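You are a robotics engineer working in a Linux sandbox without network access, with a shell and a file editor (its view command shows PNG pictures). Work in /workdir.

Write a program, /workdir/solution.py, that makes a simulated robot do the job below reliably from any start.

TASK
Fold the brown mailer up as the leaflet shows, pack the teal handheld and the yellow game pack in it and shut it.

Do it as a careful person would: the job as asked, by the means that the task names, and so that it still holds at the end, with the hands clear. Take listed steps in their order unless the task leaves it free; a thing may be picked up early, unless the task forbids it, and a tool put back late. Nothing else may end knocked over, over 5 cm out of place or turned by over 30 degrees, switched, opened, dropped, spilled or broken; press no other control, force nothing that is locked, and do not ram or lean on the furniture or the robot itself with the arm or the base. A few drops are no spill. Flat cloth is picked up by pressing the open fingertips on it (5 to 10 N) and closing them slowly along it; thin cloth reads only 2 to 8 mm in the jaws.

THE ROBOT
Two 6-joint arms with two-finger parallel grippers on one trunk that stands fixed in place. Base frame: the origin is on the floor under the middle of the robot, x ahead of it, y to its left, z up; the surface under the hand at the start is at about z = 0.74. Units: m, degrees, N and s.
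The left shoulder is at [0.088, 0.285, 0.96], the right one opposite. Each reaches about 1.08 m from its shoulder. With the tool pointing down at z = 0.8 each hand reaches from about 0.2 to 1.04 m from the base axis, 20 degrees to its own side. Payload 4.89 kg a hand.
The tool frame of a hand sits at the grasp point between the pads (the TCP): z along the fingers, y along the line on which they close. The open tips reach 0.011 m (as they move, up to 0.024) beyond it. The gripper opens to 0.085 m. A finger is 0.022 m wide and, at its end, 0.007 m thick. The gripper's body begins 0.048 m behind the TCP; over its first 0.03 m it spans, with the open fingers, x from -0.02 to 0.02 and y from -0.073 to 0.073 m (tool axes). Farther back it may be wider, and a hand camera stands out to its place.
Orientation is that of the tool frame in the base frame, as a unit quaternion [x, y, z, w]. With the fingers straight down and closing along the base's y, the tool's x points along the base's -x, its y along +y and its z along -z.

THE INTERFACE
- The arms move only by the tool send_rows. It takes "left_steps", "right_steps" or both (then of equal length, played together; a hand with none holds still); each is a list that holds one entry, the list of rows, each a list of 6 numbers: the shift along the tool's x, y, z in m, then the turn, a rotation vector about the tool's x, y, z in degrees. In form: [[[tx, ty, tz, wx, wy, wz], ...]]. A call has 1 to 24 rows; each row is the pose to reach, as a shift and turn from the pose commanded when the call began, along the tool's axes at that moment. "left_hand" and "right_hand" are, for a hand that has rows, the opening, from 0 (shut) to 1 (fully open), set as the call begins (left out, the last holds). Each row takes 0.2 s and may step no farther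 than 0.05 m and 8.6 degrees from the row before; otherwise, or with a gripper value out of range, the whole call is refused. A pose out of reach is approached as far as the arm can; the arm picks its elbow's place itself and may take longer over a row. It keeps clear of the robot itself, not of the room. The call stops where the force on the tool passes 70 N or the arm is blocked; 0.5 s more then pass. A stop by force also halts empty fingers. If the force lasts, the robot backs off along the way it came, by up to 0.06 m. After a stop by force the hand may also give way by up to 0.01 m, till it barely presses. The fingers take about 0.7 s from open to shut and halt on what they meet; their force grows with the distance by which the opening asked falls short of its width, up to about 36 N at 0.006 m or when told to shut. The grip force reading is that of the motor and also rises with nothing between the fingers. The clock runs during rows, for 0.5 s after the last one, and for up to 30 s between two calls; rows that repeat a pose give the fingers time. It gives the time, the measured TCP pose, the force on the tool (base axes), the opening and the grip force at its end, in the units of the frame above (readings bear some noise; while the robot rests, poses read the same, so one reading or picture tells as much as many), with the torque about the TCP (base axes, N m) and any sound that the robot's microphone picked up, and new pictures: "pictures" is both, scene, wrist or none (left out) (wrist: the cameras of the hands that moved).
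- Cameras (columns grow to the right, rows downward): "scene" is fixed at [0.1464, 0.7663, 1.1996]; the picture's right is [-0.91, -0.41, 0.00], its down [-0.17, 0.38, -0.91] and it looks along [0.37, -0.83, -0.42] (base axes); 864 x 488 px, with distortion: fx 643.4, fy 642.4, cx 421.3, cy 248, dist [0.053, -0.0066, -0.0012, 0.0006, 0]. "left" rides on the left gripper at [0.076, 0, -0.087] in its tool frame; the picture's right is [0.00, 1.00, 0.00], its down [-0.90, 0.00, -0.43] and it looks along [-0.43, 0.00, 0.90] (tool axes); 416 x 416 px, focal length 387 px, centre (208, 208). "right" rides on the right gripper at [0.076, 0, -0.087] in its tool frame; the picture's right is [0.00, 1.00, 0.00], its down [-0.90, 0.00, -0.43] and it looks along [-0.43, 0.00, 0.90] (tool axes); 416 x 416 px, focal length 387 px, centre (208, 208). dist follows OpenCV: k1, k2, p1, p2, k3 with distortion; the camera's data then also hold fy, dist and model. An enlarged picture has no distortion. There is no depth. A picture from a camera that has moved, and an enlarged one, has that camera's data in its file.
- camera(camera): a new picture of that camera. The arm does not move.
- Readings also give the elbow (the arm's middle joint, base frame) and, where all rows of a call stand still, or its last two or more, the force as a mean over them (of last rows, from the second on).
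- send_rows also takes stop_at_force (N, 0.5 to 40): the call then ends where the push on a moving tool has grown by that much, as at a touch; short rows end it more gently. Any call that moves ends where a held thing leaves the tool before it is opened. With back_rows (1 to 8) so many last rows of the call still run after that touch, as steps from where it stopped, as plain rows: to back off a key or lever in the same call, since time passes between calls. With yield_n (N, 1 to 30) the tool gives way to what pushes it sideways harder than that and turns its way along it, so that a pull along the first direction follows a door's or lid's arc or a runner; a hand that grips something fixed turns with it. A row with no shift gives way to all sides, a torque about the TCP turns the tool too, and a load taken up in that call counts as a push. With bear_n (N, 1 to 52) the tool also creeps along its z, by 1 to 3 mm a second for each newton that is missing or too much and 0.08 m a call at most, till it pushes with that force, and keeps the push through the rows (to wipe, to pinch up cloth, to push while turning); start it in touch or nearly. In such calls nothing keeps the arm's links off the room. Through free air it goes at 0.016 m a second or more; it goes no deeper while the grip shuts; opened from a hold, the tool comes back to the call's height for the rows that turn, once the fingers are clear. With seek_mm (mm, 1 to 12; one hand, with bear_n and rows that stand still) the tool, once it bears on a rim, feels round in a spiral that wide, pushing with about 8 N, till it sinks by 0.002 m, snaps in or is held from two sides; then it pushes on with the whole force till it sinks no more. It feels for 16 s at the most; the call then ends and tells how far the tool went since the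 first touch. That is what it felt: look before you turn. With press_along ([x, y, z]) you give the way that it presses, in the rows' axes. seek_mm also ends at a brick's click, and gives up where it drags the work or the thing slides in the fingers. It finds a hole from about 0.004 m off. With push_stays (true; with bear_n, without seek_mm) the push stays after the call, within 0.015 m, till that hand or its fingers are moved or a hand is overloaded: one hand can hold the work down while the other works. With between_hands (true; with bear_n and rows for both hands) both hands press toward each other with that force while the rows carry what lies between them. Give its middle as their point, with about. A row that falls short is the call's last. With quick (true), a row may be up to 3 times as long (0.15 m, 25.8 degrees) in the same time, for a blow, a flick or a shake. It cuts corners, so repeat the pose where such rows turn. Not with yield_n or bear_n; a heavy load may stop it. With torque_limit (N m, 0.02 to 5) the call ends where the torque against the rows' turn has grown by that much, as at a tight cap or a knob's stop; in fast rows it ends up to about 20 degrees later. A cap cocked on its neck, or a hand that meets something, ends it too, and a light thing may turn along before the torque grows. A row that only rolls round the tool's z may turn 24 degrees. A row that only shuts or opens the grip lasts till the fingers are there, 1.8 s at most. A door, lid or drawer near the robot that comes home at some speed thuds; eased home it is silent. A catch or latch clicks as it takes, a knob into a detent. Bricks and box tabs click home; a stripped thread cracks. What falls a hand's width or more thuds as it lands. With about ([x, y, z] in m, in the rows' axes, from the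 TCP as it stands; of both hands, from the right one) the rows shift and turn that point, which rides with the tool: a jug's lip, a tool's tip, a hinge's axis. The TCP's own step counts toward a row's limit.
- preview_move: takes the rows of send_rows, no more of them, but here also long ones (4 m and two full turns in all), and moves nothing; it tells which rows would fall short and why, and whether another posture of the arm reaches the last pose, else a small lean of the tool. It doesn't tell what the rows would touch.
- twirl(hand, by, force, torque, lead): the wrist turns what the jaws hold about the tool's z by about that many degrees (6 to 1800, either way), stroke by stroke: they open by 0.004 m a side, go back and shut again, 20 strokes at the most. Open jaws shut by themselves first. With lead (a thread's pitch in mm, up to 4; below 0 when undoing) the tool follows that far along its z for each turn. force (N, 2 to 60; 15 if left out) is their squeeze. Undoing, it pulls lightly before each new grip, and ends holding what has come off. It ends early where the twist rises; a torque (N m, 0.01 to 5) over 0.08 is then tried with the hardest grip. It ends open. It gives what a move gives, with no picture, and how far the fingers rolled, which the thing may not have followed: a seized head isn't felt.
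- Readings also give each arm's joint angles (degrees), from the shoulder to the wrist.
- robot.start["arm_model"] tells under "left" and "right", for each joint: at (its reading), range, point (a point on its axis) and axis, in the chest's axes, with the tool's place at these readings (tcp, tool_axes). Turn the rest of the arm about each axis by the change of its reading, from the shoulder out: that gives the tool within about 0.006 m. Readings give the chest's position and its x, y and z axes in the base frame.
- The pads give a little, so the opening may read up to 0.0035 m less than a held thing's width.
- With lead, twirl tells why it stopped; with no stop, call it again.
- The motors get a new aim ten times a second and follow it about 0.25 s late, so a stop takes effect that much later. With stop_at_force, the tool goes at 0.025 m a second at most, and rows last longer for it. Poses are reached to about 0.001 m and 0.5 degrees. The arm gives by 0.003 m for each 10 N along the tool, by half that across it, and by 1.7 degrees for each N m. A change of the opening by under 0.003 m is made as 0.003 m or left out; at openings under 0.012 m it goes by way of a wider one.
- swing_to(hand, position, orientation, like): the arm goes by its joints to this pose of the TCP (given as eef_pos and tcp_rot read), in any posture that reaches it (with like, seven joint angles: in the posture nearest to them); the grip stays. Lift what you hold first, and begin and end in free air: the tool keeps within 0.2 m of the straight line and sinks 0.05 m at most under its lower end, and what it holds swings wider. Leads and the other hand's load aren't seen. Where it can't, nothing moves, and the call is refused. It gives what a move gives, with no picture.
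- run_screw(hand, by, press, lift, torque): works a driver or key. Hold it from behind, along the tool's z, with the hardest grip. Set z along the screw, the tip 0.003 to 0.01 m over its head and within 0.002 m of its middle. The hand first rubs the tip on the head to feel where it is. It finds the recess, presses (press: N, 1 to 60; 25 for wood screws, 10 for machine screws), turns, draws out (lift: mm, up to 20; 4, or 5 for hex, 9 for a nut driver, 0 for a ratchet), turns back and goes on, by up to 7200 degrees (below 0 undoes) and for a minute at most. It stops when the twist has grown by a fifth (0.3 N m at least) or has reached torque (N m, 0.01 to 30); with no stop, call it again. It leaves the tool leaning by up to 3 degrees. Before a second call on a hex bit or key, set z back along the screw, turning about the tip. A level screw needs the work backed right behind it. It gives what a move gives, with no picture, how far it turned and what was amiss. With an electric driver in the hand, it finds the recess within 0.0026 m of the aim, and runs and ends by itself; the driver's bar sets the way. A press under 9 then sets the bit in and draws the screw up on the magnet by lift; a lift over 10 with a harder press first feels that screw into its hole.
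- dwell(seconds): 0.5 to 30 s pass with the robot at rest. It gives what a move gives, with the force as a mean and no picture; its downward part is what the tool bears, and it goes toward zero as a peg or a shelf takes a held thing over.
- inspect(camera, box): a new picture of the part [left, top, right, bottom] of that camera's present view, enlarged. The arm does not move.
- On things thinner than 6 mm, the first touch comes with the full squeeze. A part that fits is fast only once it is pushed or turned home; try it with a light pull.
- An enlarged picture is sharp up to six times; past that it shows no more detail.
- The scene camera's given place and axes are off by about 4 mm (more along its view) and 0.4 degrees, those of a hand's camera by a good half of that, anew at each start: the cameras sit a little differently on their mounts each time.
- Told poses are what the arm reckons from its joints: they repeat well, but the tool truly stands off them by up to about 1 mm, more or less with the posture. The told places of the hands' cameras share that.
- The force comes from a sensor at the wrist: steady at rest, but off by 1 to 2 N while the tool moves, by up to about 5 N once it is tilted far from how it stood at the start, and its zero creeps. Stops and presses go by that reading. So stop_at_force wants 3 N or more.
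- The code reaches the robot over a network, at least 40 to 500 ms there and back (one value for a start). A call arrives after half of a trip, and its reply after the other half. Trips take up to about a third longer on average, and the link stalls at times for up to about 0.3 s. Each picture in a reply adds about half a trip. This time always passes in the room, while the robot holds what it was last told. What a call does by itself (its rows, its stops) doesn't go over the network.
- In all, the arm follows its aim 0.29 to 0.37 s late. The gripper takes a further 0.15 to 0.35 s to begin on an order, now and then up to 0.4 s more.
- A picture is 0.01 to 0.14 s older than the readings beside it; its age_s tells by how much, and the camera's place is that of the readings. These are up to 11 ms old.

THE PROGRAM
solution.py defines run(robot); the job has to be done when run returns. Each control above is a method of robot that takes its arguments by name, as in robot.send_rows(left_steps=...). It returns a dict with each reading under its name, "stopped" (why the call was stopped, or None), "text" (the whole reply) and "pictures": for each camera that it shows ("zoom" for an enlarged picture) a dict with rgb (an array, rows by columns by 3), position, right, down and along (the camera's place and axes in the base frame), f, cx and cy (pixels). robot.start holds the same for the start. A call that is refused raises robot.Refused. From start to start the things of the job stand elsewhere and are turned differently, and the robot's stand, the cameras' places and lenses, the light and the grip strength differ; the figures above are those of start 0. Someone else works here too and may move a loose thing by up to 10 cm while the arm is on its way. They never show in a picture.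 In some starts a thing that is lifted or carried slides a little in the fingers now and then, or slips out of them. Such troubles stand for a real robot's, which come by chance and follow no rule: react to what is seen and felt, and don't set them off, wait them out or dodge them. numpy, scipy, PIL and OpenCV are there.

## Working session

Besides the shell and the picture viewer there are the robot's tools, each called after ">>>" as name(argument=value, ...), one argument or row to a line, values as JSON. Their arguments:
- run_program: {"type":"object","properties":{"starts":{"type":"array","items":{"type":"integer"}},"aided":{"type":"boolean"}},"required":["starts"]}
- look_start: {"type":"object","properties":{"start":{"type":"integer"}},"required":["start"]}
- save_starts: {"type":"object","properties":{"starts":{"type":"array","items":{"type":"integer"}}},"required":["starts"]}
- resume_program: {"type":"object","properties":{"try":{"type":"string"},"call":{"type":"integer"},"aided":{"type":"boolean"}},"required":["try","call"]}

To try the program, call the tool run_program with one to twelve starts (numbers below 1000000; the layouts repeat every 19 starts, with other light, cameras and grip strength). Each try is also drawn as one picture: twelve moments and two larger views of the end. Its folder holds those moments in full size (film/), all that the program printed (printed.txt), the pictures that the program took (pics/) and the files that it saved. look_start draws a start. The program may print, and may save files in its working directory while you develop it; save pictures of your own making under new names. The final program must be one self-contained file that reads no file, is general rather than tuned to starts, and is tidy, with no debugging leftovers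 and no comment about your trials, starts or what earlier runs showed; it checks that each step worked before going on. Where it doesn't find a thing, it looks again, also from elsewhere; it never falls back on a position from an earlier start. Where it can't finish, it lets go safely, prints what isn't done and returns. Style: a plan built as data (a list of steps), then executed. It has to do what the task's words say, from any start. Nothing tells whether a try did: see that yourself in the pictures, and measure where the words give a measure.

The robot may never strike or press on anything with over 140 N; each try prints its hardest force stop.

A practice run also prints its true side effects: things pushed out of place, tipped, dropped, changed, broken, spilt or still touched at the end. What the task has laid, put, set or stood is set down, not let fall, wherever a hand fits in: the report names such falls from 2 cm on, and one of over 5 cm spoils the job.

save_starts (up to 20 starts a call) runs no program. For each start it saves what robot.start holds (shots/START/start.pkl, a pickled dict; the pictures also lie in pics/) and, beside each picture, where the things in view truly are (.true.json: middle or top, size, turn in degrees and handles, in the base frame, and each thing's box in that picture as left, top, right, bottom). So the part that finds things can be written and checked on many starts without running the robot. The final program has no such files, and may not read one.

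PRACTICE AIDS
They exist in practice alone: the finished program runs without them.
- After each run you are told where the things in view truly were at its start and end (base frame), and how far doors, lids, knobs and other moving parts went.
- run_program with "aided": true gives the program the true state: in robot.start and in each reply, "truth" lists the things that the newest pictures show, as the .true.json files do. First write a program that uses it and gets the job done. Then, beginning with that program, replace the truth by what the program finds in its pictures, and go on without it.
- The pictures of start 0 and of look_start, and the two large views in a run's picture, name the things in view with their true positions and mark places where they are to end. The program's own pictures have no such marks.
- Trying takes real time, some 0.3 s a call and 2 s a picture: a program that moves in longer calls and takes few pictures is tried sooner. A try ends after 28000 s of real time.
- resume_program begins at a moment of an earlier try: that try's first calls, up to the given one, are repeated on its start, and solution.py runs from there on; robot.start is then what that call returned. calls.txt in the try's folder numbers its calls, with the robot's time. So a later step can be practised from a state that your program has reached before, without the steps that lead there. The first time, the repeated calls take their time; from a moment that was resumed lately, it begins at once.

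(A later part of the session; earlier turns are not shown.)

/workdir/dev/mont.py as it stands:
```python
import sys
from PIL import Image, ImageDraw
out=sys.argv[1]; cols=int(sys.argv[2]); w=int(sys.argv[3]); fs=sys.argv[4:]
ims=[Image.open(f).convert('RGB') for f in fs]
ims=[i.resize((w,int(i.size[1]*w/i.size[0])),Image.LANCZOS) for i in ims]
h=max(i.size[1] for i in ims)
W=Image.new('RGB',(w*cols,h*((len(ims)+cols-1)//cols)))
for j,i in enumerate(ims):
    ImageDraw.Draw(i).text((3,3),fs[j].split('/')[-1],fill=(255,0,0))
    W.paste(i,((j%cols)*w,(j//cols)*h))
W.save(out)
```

```bash
cd /workdir && cat src/60_packing.py src/70_plan.py
```

```text
# ---------------------------------------------------------------------------------------------- packing

GRIP_HEIGHT = 4.5       # of the fingertips over an item's underside
CARRY_HEIGHT = RIDGE_TOP + 16 + GRIP_HEIGHT
LANE = -20.0            # things come in over a side wall here, between the front wall and the lid's wings
HOVERS = [(0, 0, 125), (-55, 0, 125), (-25, 50, 150)]       # fingertips over an item; glare may hide it from one place


def seen_from(hand, state):
    """Where a thing lies in a hand's present frame."""
    return carry(np.linalg.inv(hand.site), on_table(state)[:3, 3])


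def choose_grip(job, item):
    """The width to take an item by, and the turn from its length to the hand's x.

    The game pack is taken along its length, unless a finger would come down on the mailer that way.
    """
    def gap(grip):
        across = turn(UP, job.items[item]["yaw"] + grip[1])[:2, 1]
        return clearance(job.mailer, on_table(job.items[item])[:2, 3] + np.outer((1, -1), 45 * across), TRAY)

    crosswise, lengthwise = (item.width, 0), (item.length, 90)
    return crosswise if item.length > OPEN or gap(lengthwise) < min(gap(crosswise), 15) else lengthwise


def hover_over(job, hand, item):
    """Brings the open hand over an item, following it until a last look finds it at rest.

    Gives the hand the frame of its grip, and tells the width between the fingers.
    """
    u, v, _ = seen_from(hand, job.items[item])
    if v > WALL_V:
        hand.travel(tip((max(u, AROUND), v, 135), tool()), opening=OPEN)
    misses = 0
    for _ in range(9):
        state, (width, quarter) = job.items[item], choose_grip(job, item)
        yaw = hand.side * (wrap(hand.side * (state["yaw"] + quarter) - 30, 180) + 30)
        hand.site = on_table({**state, "yaw": yaw})
        hand.travel(tip(HOVERS[misses % len(HOVERS)], tool(camera=-U)), opening=OPEN)
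        view = hand.view()
        seen = search_item(view, item)
        if not seen:
            misses, rough = misses + 1, glimpse(view, item, state)
            seen = rough if rough and (misses > len(HOVERS) or shift(rough, state) > 30) else None
        if seen:
            job.items[item], twist = seen, wrap(seen["yaw"] - state["yaw"], 180)
            if shift(seen, state) < 12 and abs(twist) < 12:
                hand.site = on_table({**seen, "yaw": yaw + twist})
                return width
    del job.items[item]
    raise Trouble(f"the {item.name} is not where it was")


def pick_up(job, hand, item, lift):
    """Takes an item from above and lifts it so far. Tells the width by which it is held."""
    width = hover_over(job, hand, item)
    rotation = tool(camera=-U)
    hand.move(tip((0, 0, 95), rotation, width), opening=width + 16)
    del job.items[item]
    hand.move(tip((0, 0, GRIP_HEIGHT), rotation, width), stop_at_force=6)
    hand.move(opening=0, rest=4)
    if hand.gap() < item.height - 4:
        raise Trouble(f"the fingers missed the {item.name}")
    hand.loaded = True
    hand.rise(lift, stride=20)
    check_grip(hand, item)
    return hand.gap()


def check_grip(hand, item):
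    if hand.gap() < item.height - 4:
        raise Trouble(f"the {item.name} slipped out of the fingers")


def set_down(hand, floor):
    """Lowers what the hand holds until it touches, or to just below a floor at this height, and lets go."""
    hand.rise(floor + GRIP_HEIGHT - 2 - hand.fingertips()[2], stop_at_force=5)
    hand.loaded = False
    hand.move(opening=hand.gap() + 7, rest=3)
    hand.rise(CARRY_HEIGHT - hand.fingertips()[2], stride=20)


def nearer_hand(job, item):
    return job.hands[LEFT if job.place_of(item)["y"] > job.mailer["y"] else RIGHT]


def make_room(job, _):
    """Chooses where to fold the mailer, and sets aside the items that would be in the way."""
    for item in ITEMS:
        job.place_of(item)
    job.place = choose_place(job)
    keep_room(job)


def keep_room(job):
    """Sets aside each item that lies in the way, going by the newest look at the mailer. True if there was one."""
    for item in ITEMS:
        seen = job.last_view and search_item(job.last_view, item)
        if seen and (item not in job.items or shift(seen, job.items[item]) > 20):
            job.items[item] = seen
        job.place_of(item)
    items = in_the_way(job, job.place)
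    for item in items:
        release(job)
        job.last_view = None
        hand, spot = nearer_hand(job, item), choose_spot(job, item)
        job.attend(hand)
        pick_up(job, hand, item, HANDHELD.height + 6)
        carried = hand.pose()
        hand.site[:2, 3] = spot["x"], spot["y"]
        hand.move(carried)
        check_grip(hand, item)
        set_down(hand, 0)
        job.items[item] = spot
        hover_over(job, hand, item)
        job.stand(hand, MAILER_VIEWS[0])
    return bool(items)


def carry_in(job, hand, item):
    """Lays the handheld in the middle of the floor, and the game pack before it or, failing room, on it."""
    width = pick_up(job, hand, item, CARRY_HEIGHT - GRIP_HEIGHT)
    job.attend(hand)
    if item is HANDHELD:
        spot, rotation = (0, 1), tool(camera=U)
    else:
        fits = job.footprint(HANDHELD)[:, 1].min() > -1 and width > (item.length + item.width) / 2
        spot, rotation = (15, -24) if fits else seen_from(hand, job.items[HANDHELD])[:2], tool()
    u, v, z = hand.fingertips()
    way = [(max(u, AROUND), v)] if v > WALL_V else []
    hand.travel(*tips([(*point, z) for point in way + [(AROUND, LANE), (spot[0], LANE), spot]], rotation, width))
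    check_grip(hand, item)
    set_down(hand, CARD)
    hand.move(tip((spot[0], -65, 150), rotation))


def draw_inward(job, hand, item):
    """With the fingertips on its back, draws an item away from the walls. One that leans on a ridge is swept off it."""
    job.attend(hand)
    u, v, _ = seen_from(hand, job.items.pop(item))
    goal = (0, 1) if item is HANDHELD else (np.clip(u, -25, 25), max(v, -17))
    rotation = tool(-u / 6, -v / 4)
    hand.travel(*tips([(u, -40, 150), (u, v, 105)], rotation), opening=0)
    touched = hand.move(tip((u, v, CARD + 8), rotation), stop_at_force=3)
    if hand.fingertips()[2] > 45 and u > 0:
        lane, height = np.clip(v, -35, 0), RIDGE_TOP + 4
        hand.move(*tips([(u, lane, 120), (175, lane, 120), (175, lane, height)], tool()))
        hand.move(tip((45, lane, height), tool()), stride=8)
    elif touched:
        hand.move(frame((goal[0] - u, goal[1] - v, 0)) @ hand.pose(), stride=3, bear_n=5)
    hand.move(frame(60 * UP) @ hand.pose(), tip((goal[0], -65, 150), rotation))


def settle(job, hand, item):
    """Sees to it that an item lies in the mailer and clear of its walls."""
    for _ in range(4):
        if not job.look_inside(hand, item):
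            raise Trouble(f"the {item.name} does not lie in the mailer")
        if job.lies_clear(item):
            return
        draw_inward(job, hand, item)
    raise Trouble(f"the {item.name} lies in the lid's way")


def pack(job, hand, item):
    if not job.lies_inside(item):
        carry_in(job, hand, item)
    settle(job, hand, item)


def push_back(job, hand):
    """Slides the handheld to the back wall, which makes room for the game pack and for the flap."""
    handheld = job.place_of(HANDHELD)
    job.attend(hand)
    u, rotation = seen_from(hand, handheld)[0], tool(0, 8)
    hand.travel(tip((u, -42.5, 90), rotation), opening=0)
    del job.items[HANDHELD]
    hand.move(tip((u, -42.5, 32), rotation))
    if not hand.move(tip((u, -42.5, 11), rotation), stop_at_force=6):
        hand.move(tip((u, -6, 11), rotation), stop_at_force=6)
    hand.move(*tips([(u, -30, 30), (u, -50, 150)], rotation))
    settle(job, hand, HANDHELD)


# ---------------------------------------------------------------------------------------------- the plan

TRIES = 4


@dataclass(frozen=True)
class Step:
    """side picks the hand that works, hold tells what the other does meanwhile.

    outcome has the angles at which the creases should come to rest, least those that show that the step worked.
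    """
    what: str
    action: Callable
    side: Callable
    hold: Optional[Hold] = None
    outcome: dict = field(default_factory=dict)
    least: dict = field(default_factory=dict)
    needs_room: bool = False


def fixed(side):
    return lambda job: side


def by_lid(job):
    """The hand on the side to which the flat lid points."""
    return LEFT if wrap(job.mailer["yaw"] + 90) > 0 else RIGHT


def by_item(item):
    return lambda job: nearer_hand(job, item).side


def tray_steps():
    """From the flat blank to a tray with four walls, in the leaflet's order."""
    on_floor, right = Hold((0, -28, 9), (35, 0)), fixed(RIGHT)
    by_ears, by_side = (Hold((u, 0, 9), (18, -3), camera=(1, -0.47, 0)) for u in (5, 28))
    steps = [
        Step("lift the lid's edge", lift_lid, by_lid, on_floor, {"lid": 14}, {"lid": 7}),
        Step("raise the back wall", raise_back, by_lid, on_floor, {"back": 36, "lid": 14}, {"back": 25}),
        Step("bring the mailer square before the robot", haul, by_lid, on_floor, {"back": 46}, {"back": 35}),
        Step("lift the front wall", lift_front, right, Hold((-22, 42, 9), (40, 0)), {"front": 21}, {"front": 14}),
        Step("fold the back wall up", fold_back, right, Hold((0, -42, 9), (35, -15)),
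             {"back": 85, "lid": -24, "left back ear": -24, "right back ear": -24}, {"back": 70}),
        Step("fold the front wall up", fold_front, right, Hold((-15, 18, 9), (32, -8)),
             {"front": 87, "left front ear": -20, "right front ear": -20}, {"front": 62}),
    ]
    for side in (RIGHT, LEFT):
        name, hand = SIDE_NAME[side], fixed(side)
        for ear, end in ((f"{name} back ear", 1), (f"{name} front ear", -1)):
            steps += [Step(f"fold the {ear} in", partial(fold_ear, end=end), hand, by_ears, {ear: 87}, {ear: 60})]
        if side == RIGHT:       # once this side is locked, it holds both walls
            steps += [Step("set the walls upright", press_ears, hand, by_ears, {"back": 84}, {"back": 78})]
        wall = {f"{name} {part}": 90 for part in ("outer", "ridge", "inner")}
        steps += [Step(f"lift the {name} side's edge", lift_side, hand, by_side,
                       {f"{name} inner": 25}, {f"{name} inner": 14}),
                  Step(f"roll the {name} side wall in and lock it", roll_side, hand, by_side,
                       {**wall, "front": 89, "back": 89}, {f"{name} outer": 68})]
    return [replace(step, needs_room=True) for step in steps]


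def make_plan():
    clamp, right = Hold((92.45, -15, 10), (0, -15), force=45, opening=34), fixed(RIGHT)
    on_ridge = Hold((90.3, 5, RIDGE_TOP + 8), (45, 0), force=32, way=(-sin(10), 0, -cos(10)))
    return [
        Step("find the blank and the things to pack", survey, right),
        Step("make room for the folding", make_room, right),
        *tray_steps(),
        Step("fold the lid's left wing in", fold_wing, fixed(LEFT), clamp, {"left wing": 95}, {"left wing": 80}),
        Step("fold the lid's right wing in", fold_wing, right, clamp, {"right wing": 95}, {"right wing": 80}),
        Step("fold the lid's flap", fold_flap, right, clamp, {"flap": 67, "lid": -31}, {"flap": 50}),
        Step("pack the handheld", partial(pack, item=HANDHELD), by_item(HANDHELD), on_ridge),
        Step("slide the handheld to the back wall", push_back, right, on_ridge),
        Step("pack the game pack", partial(pack, item=GAME_PACK), by_item(GAME_PACK), on_ridge),
        Step("shut the lid", shut_lid, right, on_ridge, {"lid": 90, "flap": 90}, {"lid": 83}),
    ]


def attempt(job, step, again):
    hand = job.hands[step.side(job)]
    if again and step.outcome:
        halfway = {crease: (job.mailer[crease] + angle) / 2 for crease, angle in step.outcome.items()}
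        job.look(hand, [{}, halfway, step.outcome], step.least)
    if step.hold:
        take_hold(job, job.other(hand), step.hold)
    if step.needs_room and keep_room(job):
        take_hold(job, job.other(hand), step.hold)
    job.attend(hand)
    step.action(job, hand)
    if step.outcome:
        job.look(hand, [step.outcome, {}], step.least)
    for crease, least in step.least.items():
        if job.mailer[crease] < least:
            raise Trouble(f"the crease '{crease}' rests at only {job.mailer[crease]:.0f} degrees")


def back_off(job):
    """Sets down what is carried, lets go of the mailer and takes both hands clear."""
    holder = job.held and job.held[0]
    for hand in sorted(job.hands.values(), key=lambda hand: hand is holder):
        try:
            if hand is holder:
                release(job)
                continue
            job.attend(hand)
            if hand.loaded and hand.gap() > 10:
                set_down(hand, 0)
            hand.loaded = False
            if hand.fingertips()[2] < 200:
                hand.rise(6)
                hand.move(opening=min(hand.gap() + 20, OPEN), rest=2)
                hand.retreat(hand.pose() @ frame(-70 * UP), stride=20)
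            job.stand(hand, MAILER_VIEWS[0])
        except Trouble as trouble:
            print(f"The {hand.name} hand could not get clear: {trouble}")


def run(robot):
    job, plan = Job(robot), make_plan()
    for number, step in enumerate(plan):
        for count in range(TRIES):
            try:
                attempt(job, step, again=count > 0)
                break
            except Trouble as trouble:
                print(f"Trying to {step.what}: {trouble}")
                back_off(job)
        else:
            print("Not done:", "; ".join(step.what for step in plan[number:]))
            return
    back_off(job)
    print("The mailer is folded, packed and shut.")
```

```bash
cd /workdir && cat src/*.py > solution.py && cp solution.py final_074.py && awk 'length>120' solution.py | wc -l && python3 -m pyflakes solution.py 2>/dev/null; python3 -c "import solution; print('ok')"
```

```text
0
ok
```

>>> run_program(
  starts=[2011,10459],
)

```text
start 2011: the program ran to its end; ended at 970 s after 398 calls; force stops 0; side effects: none; picture: runs/076_start2011/film.png
truly, at the start (base frame, m): brown mailer middle [0.39, 0.013, 0.741], turned -111.0 degrees; teal handheld middle [0.642, -0.224, 0.749], turned -103.0 degrees; brown mailer inside top [0.393, 0.012, 0.743], turned -111.0 degrees; yellow game pack middle [0.634, 0.092, 0.748], turned 155.0 degrees; brown mailer left inner wall middle [0.46, 0.191, 0.741], turned to 0.0 degrees (shut 90.0, open 0.0); brown mailer right lid wing middle [0.51, -0.148, 0.741], turned to 0.0 degrees (shut 90.0, open 0.0); brown mailer left back ear middle [0.512, 0.092, 0.741], turned to 0.0 degrees (shut 90.0, open 0.0); brown mailer left wall top middle [0.448, 0.161, 0.741], turned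 to 0.0 degrees (shut 90.0, open 0.0); brown mailer left lid wing middle [0.588, 0.049, 0.741], turned to 0.0 degrees (shut 90.0, open 0.0); brown mailer left outer wall middle [0.436, 0.13, 0.741], turned to -0.0 degrees (shut 90.0, open 0.0); yellow cloth middle [0.59, -0.464, 0.756], its own corners [[0.565, -0.395, 0.741], [0.514, -0.478, 0.741], [0.644, -0.583, 0.741], [0.684, -0.405, 0.741]], 34% lying open; brown mailer tuck flap middle [0.623, -0.079, 0.741], turned to -0.0 degrees (shut 90.0, open 0.0); brown mailer right back ear middle [0.426, -0.127, 0.741], turned to 0.0 degrees (shut 90.0, open 0.0); brown mailer lid middle [0.548, -0.049, 0.741], turned to -0.0 degrees (shut 90.0, open 0.0); brown mailer left front ear middle [0.354, 0.154, 0.741], turned to -0.0 degrees (shut 90.0, open 0.0); brown mailer back wall middle [0.47, -0.018, 0.741], turned to -0.0 degrees (shut 90.0, open 0.0)
truly, at the end (base frame, m): brown mailer middle [0.421, 0.013, 0.741], turned -90.0 degrees; teal handheld middle [0.449, 0.014, 0.752], turned -90.0 degrees; brown mailer inside top [0.425, 0.013, 0.743], turned -90.0 degrees; yellow game pack middle [0.397, 0.031, 0.751], turned -91.0 degrees; brown mailer left wall top middle [0.421, 0.106, 0.8], turned to 91.1 degrees (shut 90.0, open 0.0); brown mailer right wall top middle [0.421, -0.08, 0.8], turned to 92.5 degrees (shut 90.0, open 0.0); brown mailer right front ear middle [0.389, -0.08, 0.77], turned to 89.5 degrees (shut 90.0, open 0.0); brown mailer left lid wing middle [0.421, 0.096, 0.777], turned to 93.6 degrees (shut 90.0, open 0.0); brown mailer right lid wing middle [0.421, -0.069, 0.777], turned to 95.6 degrees (shut 90.0, open 0.0); brown mailer lid middle [0.421, 0.013, 0.798], turned to 91.4 degrees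 (shut 90.0, open 0.0); brown mailer left outer wall middle [0.421, 0.109, 0.771], turned to 89.5 degrees (shut 90.0, open 0.0); brown mailer left inner wall middle [0.421, 0.102, 0.771], turned to 88.2 degrees (shut 90.0, open 0.0); brown mailer right outer wall middle [0.421, -0.083, 0.771], turned to 89.5 degrees (shut 90.0, open 0.0); brown mailer right inner wall middle [0.421, -0.076, 0.771], turned to 86.8 degrees (shut 90.0, open 0.0); brown mailer front wall middle [0.364, 0.013, 0.771], turned to 89.4 degrees (shut 90.0, open 0.0); brown mailer tuck flap middle [0.367, 0.013, 0.77], turned to 88.2 degrees (shut 90.0, open 0.0)
truly, parts that move: brown mailer left inner wall turns from 90 (shut) to 0 (open) degrees: 0 at the start, 0 to 140.4 on the way, 88.2 at the end; brown mailer right lid wing turns from 90 (shut) to 0 (open) degrees: 0 at the start, 0 to 164.5 on the way, 95.6 at the end; brown mailer left back ear turns from 90 (shut) to 0 (open) degrees: 0 at the start, -52.9 to 154.6 on the way, 89.5 at the end; brown mailer left wall top turns from 90 (shut) to 0 (open) degrees: 0 at the start, -0.1 to 94.7 on the way, 91.1 at the end; brown mailer left lid wing turns from 90 (shut) to 0 (open) degrees: 0 at the start, 0 to 162 on the way, 93.6 at the end; brown mailer left outer wall turns from 90 (shut) to 0 (open) degrees: -0 at the start, -0 to 90.5 on the way, 89.5 at the end; brown mailer tuck flap turns from 90 (shut) to 0 (open) degrees: -0 at the start, -13 to 117.2 on the way, 88.2 at the end; brown mailer right back ear turns from 90 (shut) to 0 (open) degrees: 0 at the start, -52.9 to 148.5 on the way, 89.5 at the end
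Trying to pack the game pack: the fingers missed the game pack
The mailer is folded, packed and shut.

start 10459: the program ran to its end; ended at 732 s after 368 calls; force stops 0; side effects: none; picture: runs/076_start10459/film.png
truly, at the start (base frame, m): brown mailer middle [0.318, 0.065, 0.741], turned -70.0 degrees; teal handheld middle [0.526, -0.209, 0.749], turned -174.0 degrees; brown mailer inside top [0.322, 0.066, 0.743], turned -70.0 degrees; yellow game pack middle [0.491, 0.326, 0.748], turned 88.0 degrees; brown mailer right lid wing middle [0.515, 0.024, 0.741], turned to 0.0 degrees (shut 90.0, open 0.0); brown mailer right back ear middle [0.438, -0.016, 0.741], turned to 0.0 degrees (shut 90.0, open 0.0); brown mailer right inner wall middle [0.383, -0.114, 0.741], turned to 0.0 degrees (shut 90.0, open 0.0); brown mailer right wall top middle [0.372, -0.084, 0.741], turned to 0.0 degrees (shut 90.0, open 0.0); brown mailer right outer wall middle [0.361, -0.053, 0.741], turned to -0.0 degrees (shut 90.0, open 0.0); mailer leaflet middle [0.8, 0.05, 0.873], turned -98.0 degrees; yellow cloth middle [0.54, -0.364, 0.756], its own corners [[0.515, -0.295, 0.741], [0.464, -0.378, 0.741], [0.594, -0.483, 0.741], [0.634, -0.305, 0.741]], 34% lying open; brown mailer lid middle [0.478, 0.123, 0.741], turned to -0.0 degrees (shut 90.0, open 0.0); brown mailer tuck flap middle [0.554, 0.151, 0.741], turned to -0.0 degrees (shut 90.0, open 0.0); brown mailer back wall middle [0.399, 0.094, 0.741], turned to -0.0 degrees (shut 90.0, open 0.0); brown mailer right front ear middle [0.279, -0.075, 0.741], turned to -0.0 degrees (shut 90.0, open 0.0); brown mailer left lid wing middle [0.442, 0.223, 0.741], turned to 0.0 degrees (shut 90.0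, open 0.0)
truly, at the end (base frame, m): brown mailer middle [0.415, 0.031, 0.741], turned -90.0 degrees; teal handheld middle [0.444, 0.029, 0.752], turned -90.0 degrees; brown mailer inside top [0.419, 0.031, 0.743], turned -90.0 degrees; yellow game pack middle [0.393, 0.045, 0.751], turned 89.0 degrees; brown mailer right wall top middle [0.415, -0.062, 0.8], turned to 92.2 degrees (shut 90.0, open 0.0); brown mailer left wall top middle [0.415, 0.124, 0.8], turned to 93.5 degrees (shut 90.0, open 0.0); brown mailer right front ear middle [0.383, -0.062, 0.77], turned to 89.5 degrees (shut 90.0, open 0.0); brown mailer right lid wing middle [0.415, -0.052, 0.777], turned to 94.6 degrees (shut 90.0, open 0.0); brown mailer left lid wing middle [0.416, 0.114, 0.777], turned to 95.4 degrees (shut 90.0, open 0.0); brown mailer lid middle [0.416, 0.031, 0.798], turned to 91.3 degrees (shut 90.0, open 0.0); brown mailer right outer wall middle [0.415, -0.065, 0.771], turned to 89.5 degrees (shut 90.0, open 0.0); brown mailer right inner wall middle [0.415, -0.058, 0.771], turned to 87.1 degrees (shut 90.0, open 0.0); brown mailer left outer wall middle [0.415, 0.127, 0.771], turned to 89.5 degrees (shut 90.0, open 0.0); brown mailer left inner wall middle [0.415, 0.12, 0.771], turned to 85.8 degrees (shut 90.0, open 0.0); brown mailer front wall middle [0.358, 0.031, 0.771], turned to 89.3 degrees (shut 90.0, open 0.0); brown mailer tuck flap middle [0.361, 0.031, 0.77], turned to 88.3 degrees (shut 90.0, open 0.0)
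truly, parts that move: brown mailer right lid wing turns from 90 (shut) to 0 (open) degrees: 0 at the start, 0 to 165 on the way, 94.6 at the end; brown mailer right back ear turns from 90 (shut) to 0 (open) degrees: 0 at the start, -49.3 to 149.8 on the way, 89.5 at the end; brown mailer right inner wall turns from 90 (shut) to 0 (open) degrees: 0 at the start, 0 to 132.5 on the way, 87.1 at the end; brown mailer right wall top turns from 90 (shut) to 0 (open) degrees: 0 at the start, -0.9 to 94.3 on the way, 92.2 at the end; brown mailer right outer wall turns from 90 (shut) to 0 (open) degrees: -0 at the start, -0 to 90.5 on the way, 89.5 at the end; brown mailer lid turns from 90 (shut) to 0 (open) degrees: -0 at the start, -54.2 to 91.3 on the way, 91.3 at the end; brown mailer tuck flap turns from 90 (shut) to 0 (open) degrees: -0 at the start, -16 to 120.9 on the way, 88.3 at the end; brown mailer back wall turns from 90 (shut) to 0 (open) degrees: -0 at the start, -0 to 152.3 on the way, 91.1 at the end
The mailer is folded, packed and shut.
```

View /workdir/runs/076_start2011/film.png

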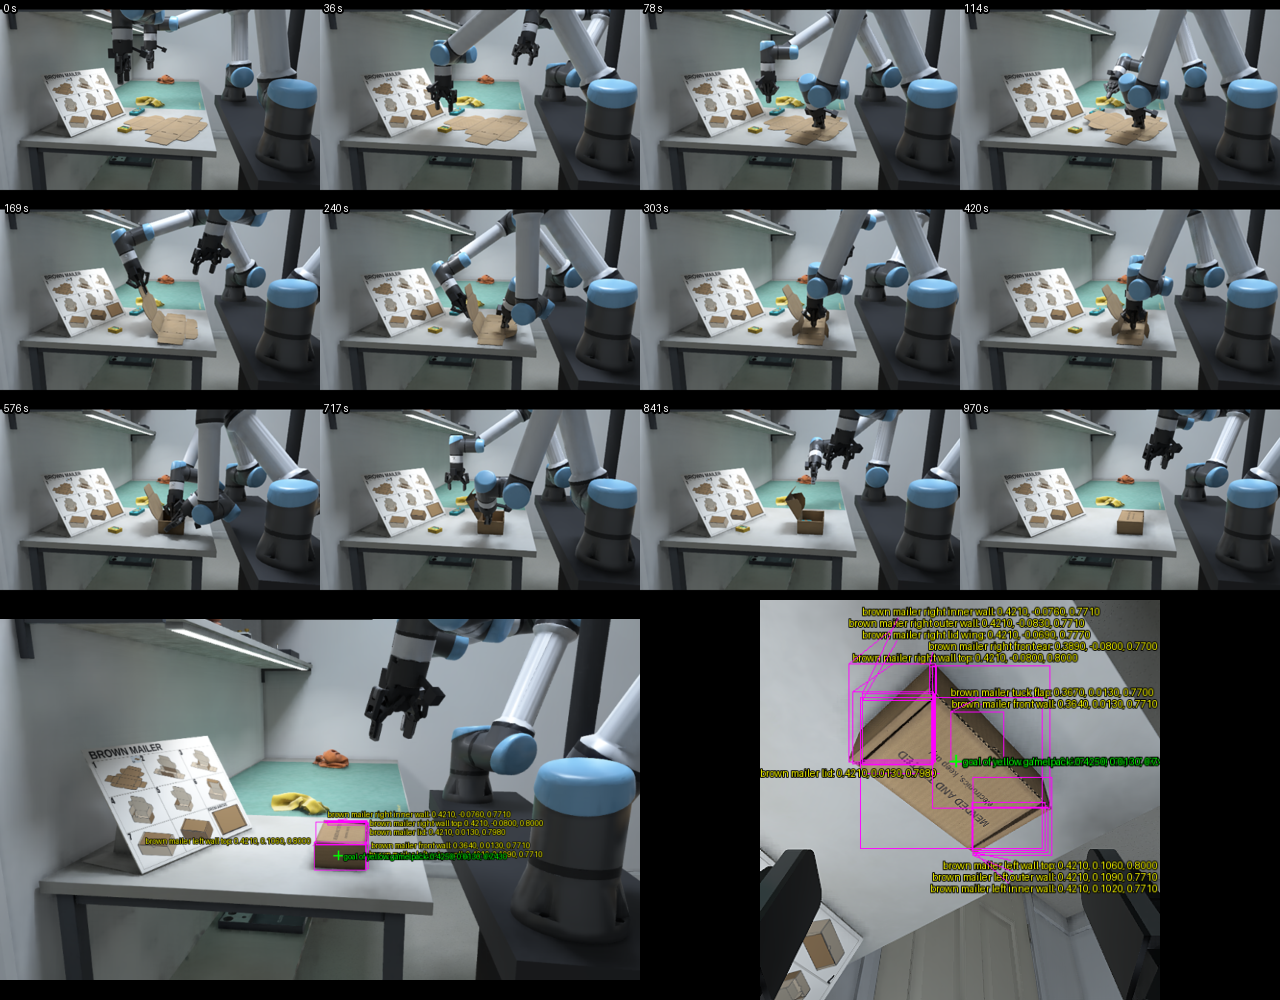

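```bash
cd /workdir && ls runs/076_start2011 runs/076_start2011/pics | tail -30; tail -70 runs/076_start2011/calls.txt | cut -c1-220
```

```text
365_left.json
365_left.png
368_left.json
368_left.png
371_left.json
371_left.png
387_left.json
387_left.png
389_left.json
389_left.png
391_left.json
391_left.png
394_left.json
394_left.png
398_left.json
398_left.png
401_left.json
401_left.png
404_left.json
404_left.png
406_left.json
406_left.png
419_left.json
419_left.png
425_right.json
425_right.png
428_right.json
428_right.png
451_right.json
451_right.png
329 805.0 s preview_move
330 807.7 s send_rows
331 811.4 s send_rows
332 812.7 s send_rows
333 814.9 s send_rows
334 818.0 s send_rows
335 821.3 s send_rows
336 821.7 s camera
337 824.0 s send_rows
338 824.6 s camera
339 827.1 s send_rows
340 827.6 s camera
341 830.5 s send_rows
342 833.4 s send_rows
343 833.9 s camera
344 837.1 s send_rows
345 841.3 s send_rows
346 841.7 s camera
347 844.9 s send_rows
348 847.2 s send_rows
349 847.7 s camera
350 851.8 s send_rows
351 857.3 s send_rows
352 857.7 s camera
353 859.7 s send_rows
354 860.2 s camera
355 862.0 s send_rows
356 866.9 s send_rows
357 869.4 s send_rows
358 871.4 s send_rows
359 877.3 s send_rows
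360 880.1 s send_rows
361 884.5 s send_rows
362 886.8 s send_rows
363 888.7 s send_rows
364 890.5 s send_rows
365 893.8 s send_rows
366 894.3 s camera
367 896.1 s send_rows
368 898.2 s send_rows
369 901.3 s send_rows
370 902.8 s send_rows
371 906.7 s send_rows
372 907.1 s camera
373 910.3 s send_rows
374 912.7 s send_rows
375 913.2 s camera
376 917.1 s send_rows
377 918.6 s send_rows
378 922.4 s send_rows
379 924.4 s send_rows
380 926.4 s send_rows
381 929.3 s send_rows
382 931.3 s send_rows
383 933.4 s send_rows
384 935.4 s send_rows
385 937.5 s send_rows
386 939.5 s send_rows
387 942.2 s send_rows
388 944.8 s send_rows
389 946.5 s send_rows
390 948.2 s send_rows
391 950.3 s send_rows
392 953.5 s send_rows
393 956.1 s send_rows
394 961.0 s dwell
395 963.6 s send_rows
396 967.3 s send_rows
397 967.8 s camera
398 969.8 s send_rows
```

```bash
cd /workdir && sed -n 296,332p runs/076_start2011/calls.txt | cut -c1-200; ls runs/076_start2011/pics/*.png | tail -26; python3 dev/mont.py tmp/v.png 5 320 $(ls runs/076_start2011/pics/*.png | tail -20)
```

```text
296 733.2 s send_rows
297 737.2 s send_rows
298 739.5 s send_rows
299 741.5 s send_rows
300 743.1 s send_rows
301 745.1 s send_rows
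302 745.6 s camera
303 749.2 s send_rows
304 750.7 s send_rows
305 752.7 s send_rows
306 755.5 s send_rows
307 757.6 s send_rows
308 761.0 s send_rows
309 761.4 s camera
310 763.1 s send_rows
311 765.2 s send_rows
312 768.3 s send_rows
313 769.9 s send_rows
314 773.6 s send_rows
315 774.0 s camera
316 777.1 s send_rows
317 779.5 s send_rows
318 779.9 s camera
319 783.8 s send_rows
320 788.4 s send_rows
321 788.8 s camera
322 791.1 s send_rows
323 795.9 s send_rows
324 798.8 s send_rows
325 800.1 s send_rows
326 802.2 s send_rows
327 802.7 s preview_move
328 804.6 s send_rows
329 805.0 s preview_move
330 807.7 s send_rows
331 811.4 s send_rows
332 812.7 s send_rows
runs/076_start2011/pics/292_left.png
runs/076_start2011/pics/300_left.png
runs/076_start2011/pics/306_right.png
runs/076_start2011/pics/311_right.png
runs/076_start2011/pics/318_right.png
runs/076_start2011/pics/329_right.png
runs/076_start2011/pics/333_right.png
runs/076_start2011/pics/336_right.png
runs/076_start2011/pics/340_right.png
runs/076_start2011/pics/351_right.png
runs/076_start2011/pics/359_right.png
runs/076_start2011/pics/365_left.png
runs/076_start2011/pics/368_left.png
runs/076_start2011/pics/371_left.png
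runs/076_start2011/pics/387_left.png
runs/076_start2011/pics/389_left.png
runs/076_start2011/pics/391_left.png
runs/076_start2011/pics/394_left.png
runs/076_start2011/pics/398_left.png
runs/076_start2011/pics/401_left.png
runs/076_start2011/pics/404_left.png
runs/076_start2011/pics/406_left.png
runs/076_start2011/pics/419_left.png
runs/076_start2011/pics/425_right.png
runs/076_start2011/pics/428_right.png
runs/076_start2011/pics/451_right.png
```

View /workdir/tmp/v.png

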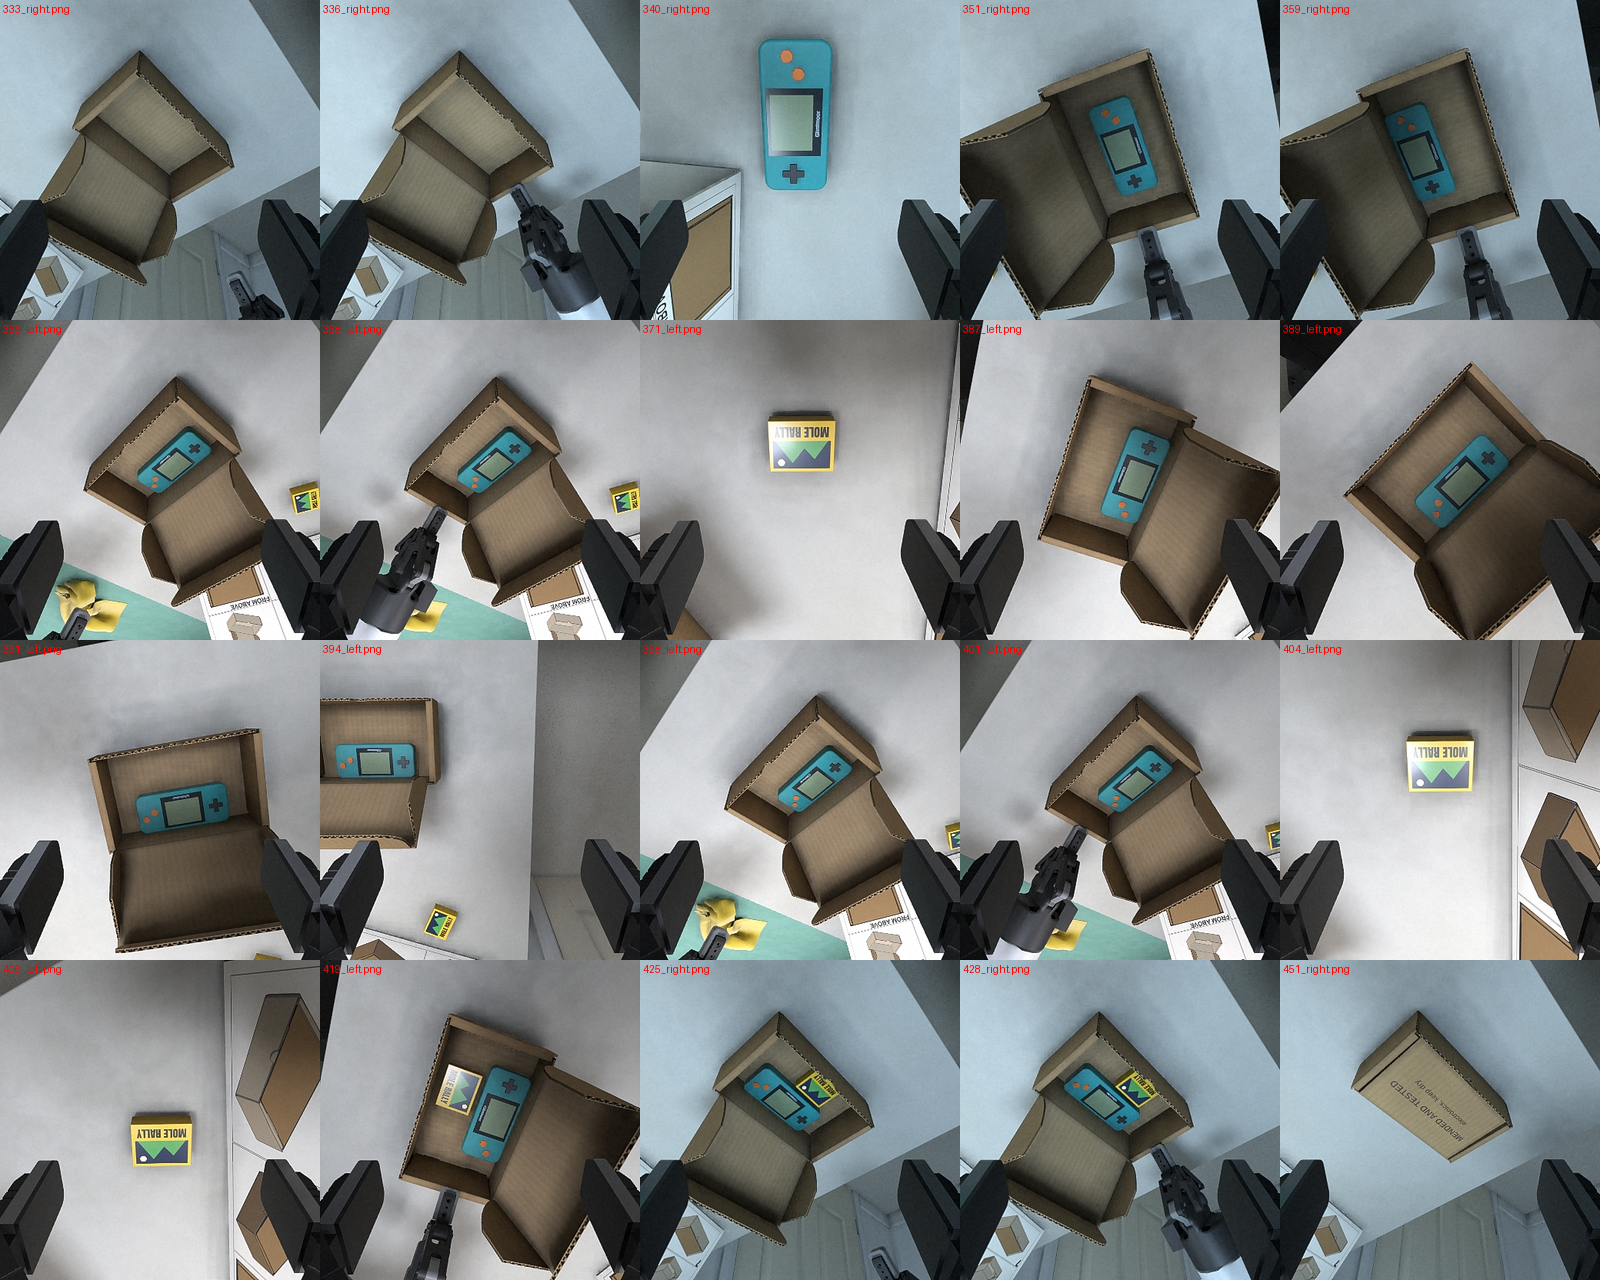

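>>> run_program(
  starts=[20001,21737,23456,25102,27890,30311,33333,36047,40404,44871,50005,56789],
)

```text
start 20001: the program ran to its end; ended at 777 s after 386 calls; force stops 0; side effects: none; picture: runs/077_start20001/film.png
truly, at the start (base frame, m): brown mailer middle [0.354, 0.04, 0.741], turned -101.0 degrees; teal handheld middle [0.58, -0.167, 0.749], turned -17.0 degrees; brown mailer inside top [0.358, 0.04, 0.743], turned -101.0 degrees; yellow game pack middle [0.541, 0.215, 0.748], turned 55.0 degrees; brown mailer right lid wing middle [0.502, -0.096, 0.741], turned to 0.0 degrees (shut 90.0, open 0.0); brown mailer tuck flap middle [0.601, -0.007, 0.741], turned to -0.0 degrees (shut 90.0, open 0.0); brown mailer right back ear middle [0.415, -0.091, 0.741], turned to 0.0 degrees (shut 90.0, open 0.0); yellow cloth middle [0.59, -0.364, 0.756], its own corners [[0.565, -0.295, 0.741], [0.514, -0.378, 0.741], [0.644, -0.483, 0.741], [0.684, -0.305, 0.741]], 34% lying open; brown mailer lid middle [0.522, 0.008, 0.741], turned to -0.0 degrees (shut 90.0, open 0.0); brown mailer back wall middle [0.439, 0.024, 0.741], turned to -0.0 degrees (shut 90.0, open 0.0); mailer leaflet middle [0.79, 0.047, 0.873], turned -84.0 degrees; brown mailer right wall top middle [0.324, -0.115, 0.741], turned to 0.0 degrees (shut 90.0, open 0.0); brown mailer right inner wall middle [0.318, -0.147, 0.741], turned to 0.0 degrees (shut 90.0, open 0.0); brown mailer right outer wall middle [0.331, -0.083, 0.741], turned to -0.0 degrees (shut 90.0, open 0.0); brown mailer left lid wing middle [0.543, 0.112, 0.741], turned to 0.0 degrees (shut 90.0, open 0.0); brown mailer left inner wall middle [0.39, 0.228, 0.741], turned to 0.0 degrees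 (shut 90.0, open 0.0)
truly, at the end (base frame, m): brown mailer middle [0.419, 0.021, 0.741], turned -88.0 degrees; teal handheld middle [0.447, 0.023, 0.752], turned 92.0 degrees; brown mailer inside top [0.423, 0.021, 0.743], turned -88.0 degrees; yellow game pack middle [0.395, 0.035, 0.751], turned 92.0 degrees; brown mailer left wall top middle [0.415, 0.114, 0.8], turned to 92.7 degrees (shut 90.0, open 0.0); brown mailer right wall top middle [0.422, -0.072, 0.8], turned to 91.7 degrees (shut 90.0, open 0.0); brown mailer right front ear middle [0.39, -0.073, 0.77], turned to 89.5 degrees (shut 90.0, open 0.0); brown mailer left lid wing middle [0.416, 0.104, 0.777], turned to 94.5 degrees (shut 90.0, open 0.0); brown mailer right lid wing middle [0.422, -0.06, 0.777], turned to 98.3 degrees (shut 90.0, open 0.0); brown mailer lid middle [0.419, 0.021, 0.798], turned to 91.5 degrees (shut 90.0, open 0.0); brown mailer left outer wall middle [0.415, 0.117, 0.771], turned to 89.5 degrees (shut 90.0, open 0.0); brown mailer left inner wall middle [0.415, 0.11, 0.771], turned to 86.6 degrees (shut 90.0, open 0.0); brown mailer right outer wall middle [0.422, -0.075, 0.771], turned to 89.5 degrees (shut 90.0, open 0.0); brown mailer right inner wall middle [0.422, -0.068, 0.771], turned to 87.6 degrees (shut 90.0, open 0.0); brown mailer front wall middle [0.362, 0.019, 0.771], turned to 89.5 degrees (shut 90.0, open 0.0); brown mailer tuck flap middle [0.365, 0.019, 0.77], turned to 88.1 degrees (shut 90.0, open 0.0)
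truly, parts that move: brown mailer right lid wing turns from 90 (shut) to 0 (open) degrees: 0 at the start, -0.4 to 170.9 on the way, 98.3 at the end; brown mailer tuck flap turns from 90 (shut) to 0 (open) degrees: -0 at the start, -13.1 to 116.3 on the way, 88.1 at the end; brown mailer right back ear turns from 90 (shut) to 0 (open) degrees: 0 at the start, -44.1 to 152.2 on the way, 89.5 at the end; brown mailer lid turns from 90 (shut) to 0 (open) degrees: -0 at the start, -55 to 91.5 on the way, 91.5 at the end; brown mailer back wall turns from 90 (shut) to 0 (open) degrees: -0 at the start, -0 to 150.9 on the way, 90.9 at the end; brown mailer right wall top turns from 90 (shut) to 0 (open) degrees: 0 at the start, -0.4 to 94.3 on the way, 91.7 at the end; brown mailer right inner wall turns from 90 (shut) to 0 (open) degrees: 0 at the start, 0 to 129.8 on the way, 87.6 at the end; brown mailer right outer wall turns from 90 (shut) to 0 (open) degrees: -0 at the start, -0.1 to 91.9 on the way, 89.5 at the end
The mailer is folded, packed and shut.

start 21737: the program ran to its end; ended at 807 s after 357 calls; force stops 0; side effects: none; picture: runs/077_start21737/film.png
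truly, at the start (base frame, m): brown mailer middle [0.389, -0.003, 0.741], turned -91.0 degrees; teal handheld middle [0.534, -0.268, 0.749], turned 2.0 degrees; brown mailer inside top [0.393, -0.003, 0.743], turned -91.0 degrees; yellow game pack middle [0.528, 0.221, 0.748], turned 165.0 degrees; brown mailer left lid wing middle [0.562, 0.099, 0.741], turned to 0.0 degrees (shut 90.0, open 0.0); brown mailer left back ear middle [0.476, 0.112, 0.741], turned to 0.0 degrees (shut 90.0, open 0.0); brown mailer left wall top middle [0.393, 0.156, 0.741], turned to 0.0 degrees (shut 90.0, open 0.0); brown mailer left inner wall middle [0.393, 0.188, 0.741], turned to 0.0 degrees (shut 90.0, open 0.0); brown mailer left outer wall middle [0.392, 0.123, 0.741], turned to -0.0 degrees (shut 90.0, open 0.0); brown mailer lid middle [0.559, -0.007, 0.741], turned to -0.0 degrees (shut 90.0, open 0.0); brown mailer back wall middle [0.475, -0.005, 0.741], turned to -0.0 degrees (shut 90.0, open 0.0); yellow cloth middle [0.54, -0.414, 0.756], its own corners [[0.515, -0.345, 0.741], [0.464, -0.428, 0.741], [0.594, -0.533, 0.741], [0.634, -0.355, 0.741]], 34% lying open; brown mailer tuck flap middle [0.64, -0.009, 0.741], turned to -0.0 degrees (shut 90.0, open 0.0); brown mailer left front ear middle [0.307, 0.117, 0.741], turned to -0.0 degrees (shut 90.0, open 0.0); brown mailer right lid wing middle [0.557, -0.113, 0.741], turned to 0.0 degrees (shut 90.0, open 0.0); brown mailer right back ear middle [0.47, -0.122, 0.741], turned to 0.0 degrees (shut 90.0, open 0.0)
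truly, at the end (base frame, m): brown mailer middle [0.418, -0.001, 0.741], turned -90.0 degrees; teal handheld middle [0.447, -0.001, 0.752], turned 90.0 degrees; brown mailer inside top [0.422, -0.001, 0.743], turned -90.0 degrees; yellow game pack middle [0.394, 0.013, 0.751], turned -90.0 degrees; brown mailer right wall top middle [0.419, -0.093, 0.8], turned to 91.9 degrees (shut 90.0, open 0.0); brown mailer left wall top middle [0.418, 0.092, 0.8], turned to 93.7 degrees (shut 90.0, open 0.0); brown mailer right front ear middle [0.387, -0.093, 0.77], turned to 89.5 degrees (shut 90.0, open 0.0); brown mailer right lid wing middle [0.419, -0.083, 0.777], turned to 96.0 degrees (shut 90.0, open 0.0); brown mailer left lid wing middle [0.419, 0.082, 0.777], turned to 95.2 degrees (shut 90.0, open 0.0); brown mailer lid middle [0.419, -0.001, 0.798], turned to 91.5 degrees (shut 90.0, open 0.0); brown mailer right outer wall middle [0.419, -0.097, 0.771], turned to 89.5 degrees (shut 90.0, open 0.0); brown mailer left outer wall middle [0.418, 0.095, 0.771], turned to 89.5 degrees (shut 90.0, open 0.0); brown mailer right inner wall middle [0.419, -0.09, 0.771], turned to 87.4 degrees (shut 90.0, open 0.0); brown mailer left inner wall middle [0.418, 0.088, 0.771], turned to 85.6 degrees (shut 90.0, open 0.0); brown mailer front wall middle [0.362, -0.001, 0.771], turned to 89.3 degrees (shut 90.0, open 0.0); brown mailer tuck flap middle [0.365, -0.001, 0.77], turned to 88.1 degrees (shut 90.0, open 0.0)
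truly, parts that move: brown mailer left lid wing turns from 90 (shut) to 0 (open) degrees: 0 at the start, 0 to 165.7 on the way, 95.2 at the end; brown mailer left back ear turns from 90 (shut) to 0 (open) degrees: 0 at the start, -52.8 to 158 on the way, 89.5 at the end; brown mailer left wall top turns from 90 (shut) to 0 (open) degrees: 0 at the start, 0 to 95 on the way, 93.7 at the end; brown mailer left inner wall turns from 90 (shut) to 0 (open) degrees: 0 at the start, 0 to 139.9 on the way, 85.6 at the end; brown mailer left outer wall turns from 90 (shut) to 0 (open) degrees: -0 at the start, -0.1 to 90.5 on the way, 89.5 at the end; brown mailer lid turns from 90 (shut) to 0 (open) degrees: -0 at the start, -55.9 to 91.5 on the way, 91.5 at the end; brown mailer back wall turns from 90 (shut) to 0 (open) degrees: -0 at the start, -0 to 153.2 on the way, 90.9 at the end; brown mailer tuck flap turns from 90 (shut) to 0 (open) degrees: -0 at the start, -13 to 117.7 on the way, 88.1 at the end
The mailer is folded, packed and shut.

start 23456: the program ran to its end; ended at 697 s after 352 calls; force stops 0; side effects: none; picture: runs/077_start23456/film.png
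truly, at the start (base frame, m): brown mailer middle [0.481, 0.012, 0.741], turned -78.0 degrees; teal handheld middle [0.656, -0.191, 0.749], turned -31.0 degrees; brown mailer inside top [0.485, 0.013, 0.743], turned -78.0 degrees; yellow game pack middle [0.567, 0.295, 0.748], turned -133.0 degrees; brown mailer right inner wall middle [0.52, -0.175, 0.741], turned to 0.0 degrees (shut 90.0, open 0.0); brown mailer right wall top middle [0.514, -0.143, 0.741], turned to 0.0 degrees (shut 90.0, open 0.0); brown mailer left back ear middle [0.54, 0.144, 0.741], turned to 0.0 degrees (shut 90.0, open 0.0); brown mailer left inner wall middle [0.442, 0.198, 0.741], turned to 0.0 degrees (shut 90.0, open 0.0); brown mailer left wall top middle [0.449, 0.167, 0.741], turned to 0.0 degrees (shut 90.0, open 0.0); brown mailer right outer wall middle [0.507, -0.111, 0.741], turned to -0.0 degrees (shut 90.0, open 0.0); brown mailer left outer wall middle [0.456, 0.135, 0.741], turned to -0.0 degrees (shut 90.0, open 0.0); brown mailer left lid wing middle [0.627, 0.151, 0.741], turned to 0.0 degrees (shut 90.0, open 0.0); brown mailer right front ear middle [0.422, -0.12, 0.741], turned to -0.0 degrees (shut 90.0, open 0.0); brown mailer right back ear middle [0.588, -0.086, 0.741], turned to 0.0 degrees (shut 90.0, open 0.0); brown mailer left front ear middle [0.375, 0.109, 0.741], turned to -0.0 degrees (shut 90.0, open 0.0); brown mailer back wall middle [0.566, 0.029, 0.741], turned to -0.0 degrees (shut 90.0, open 0.0)
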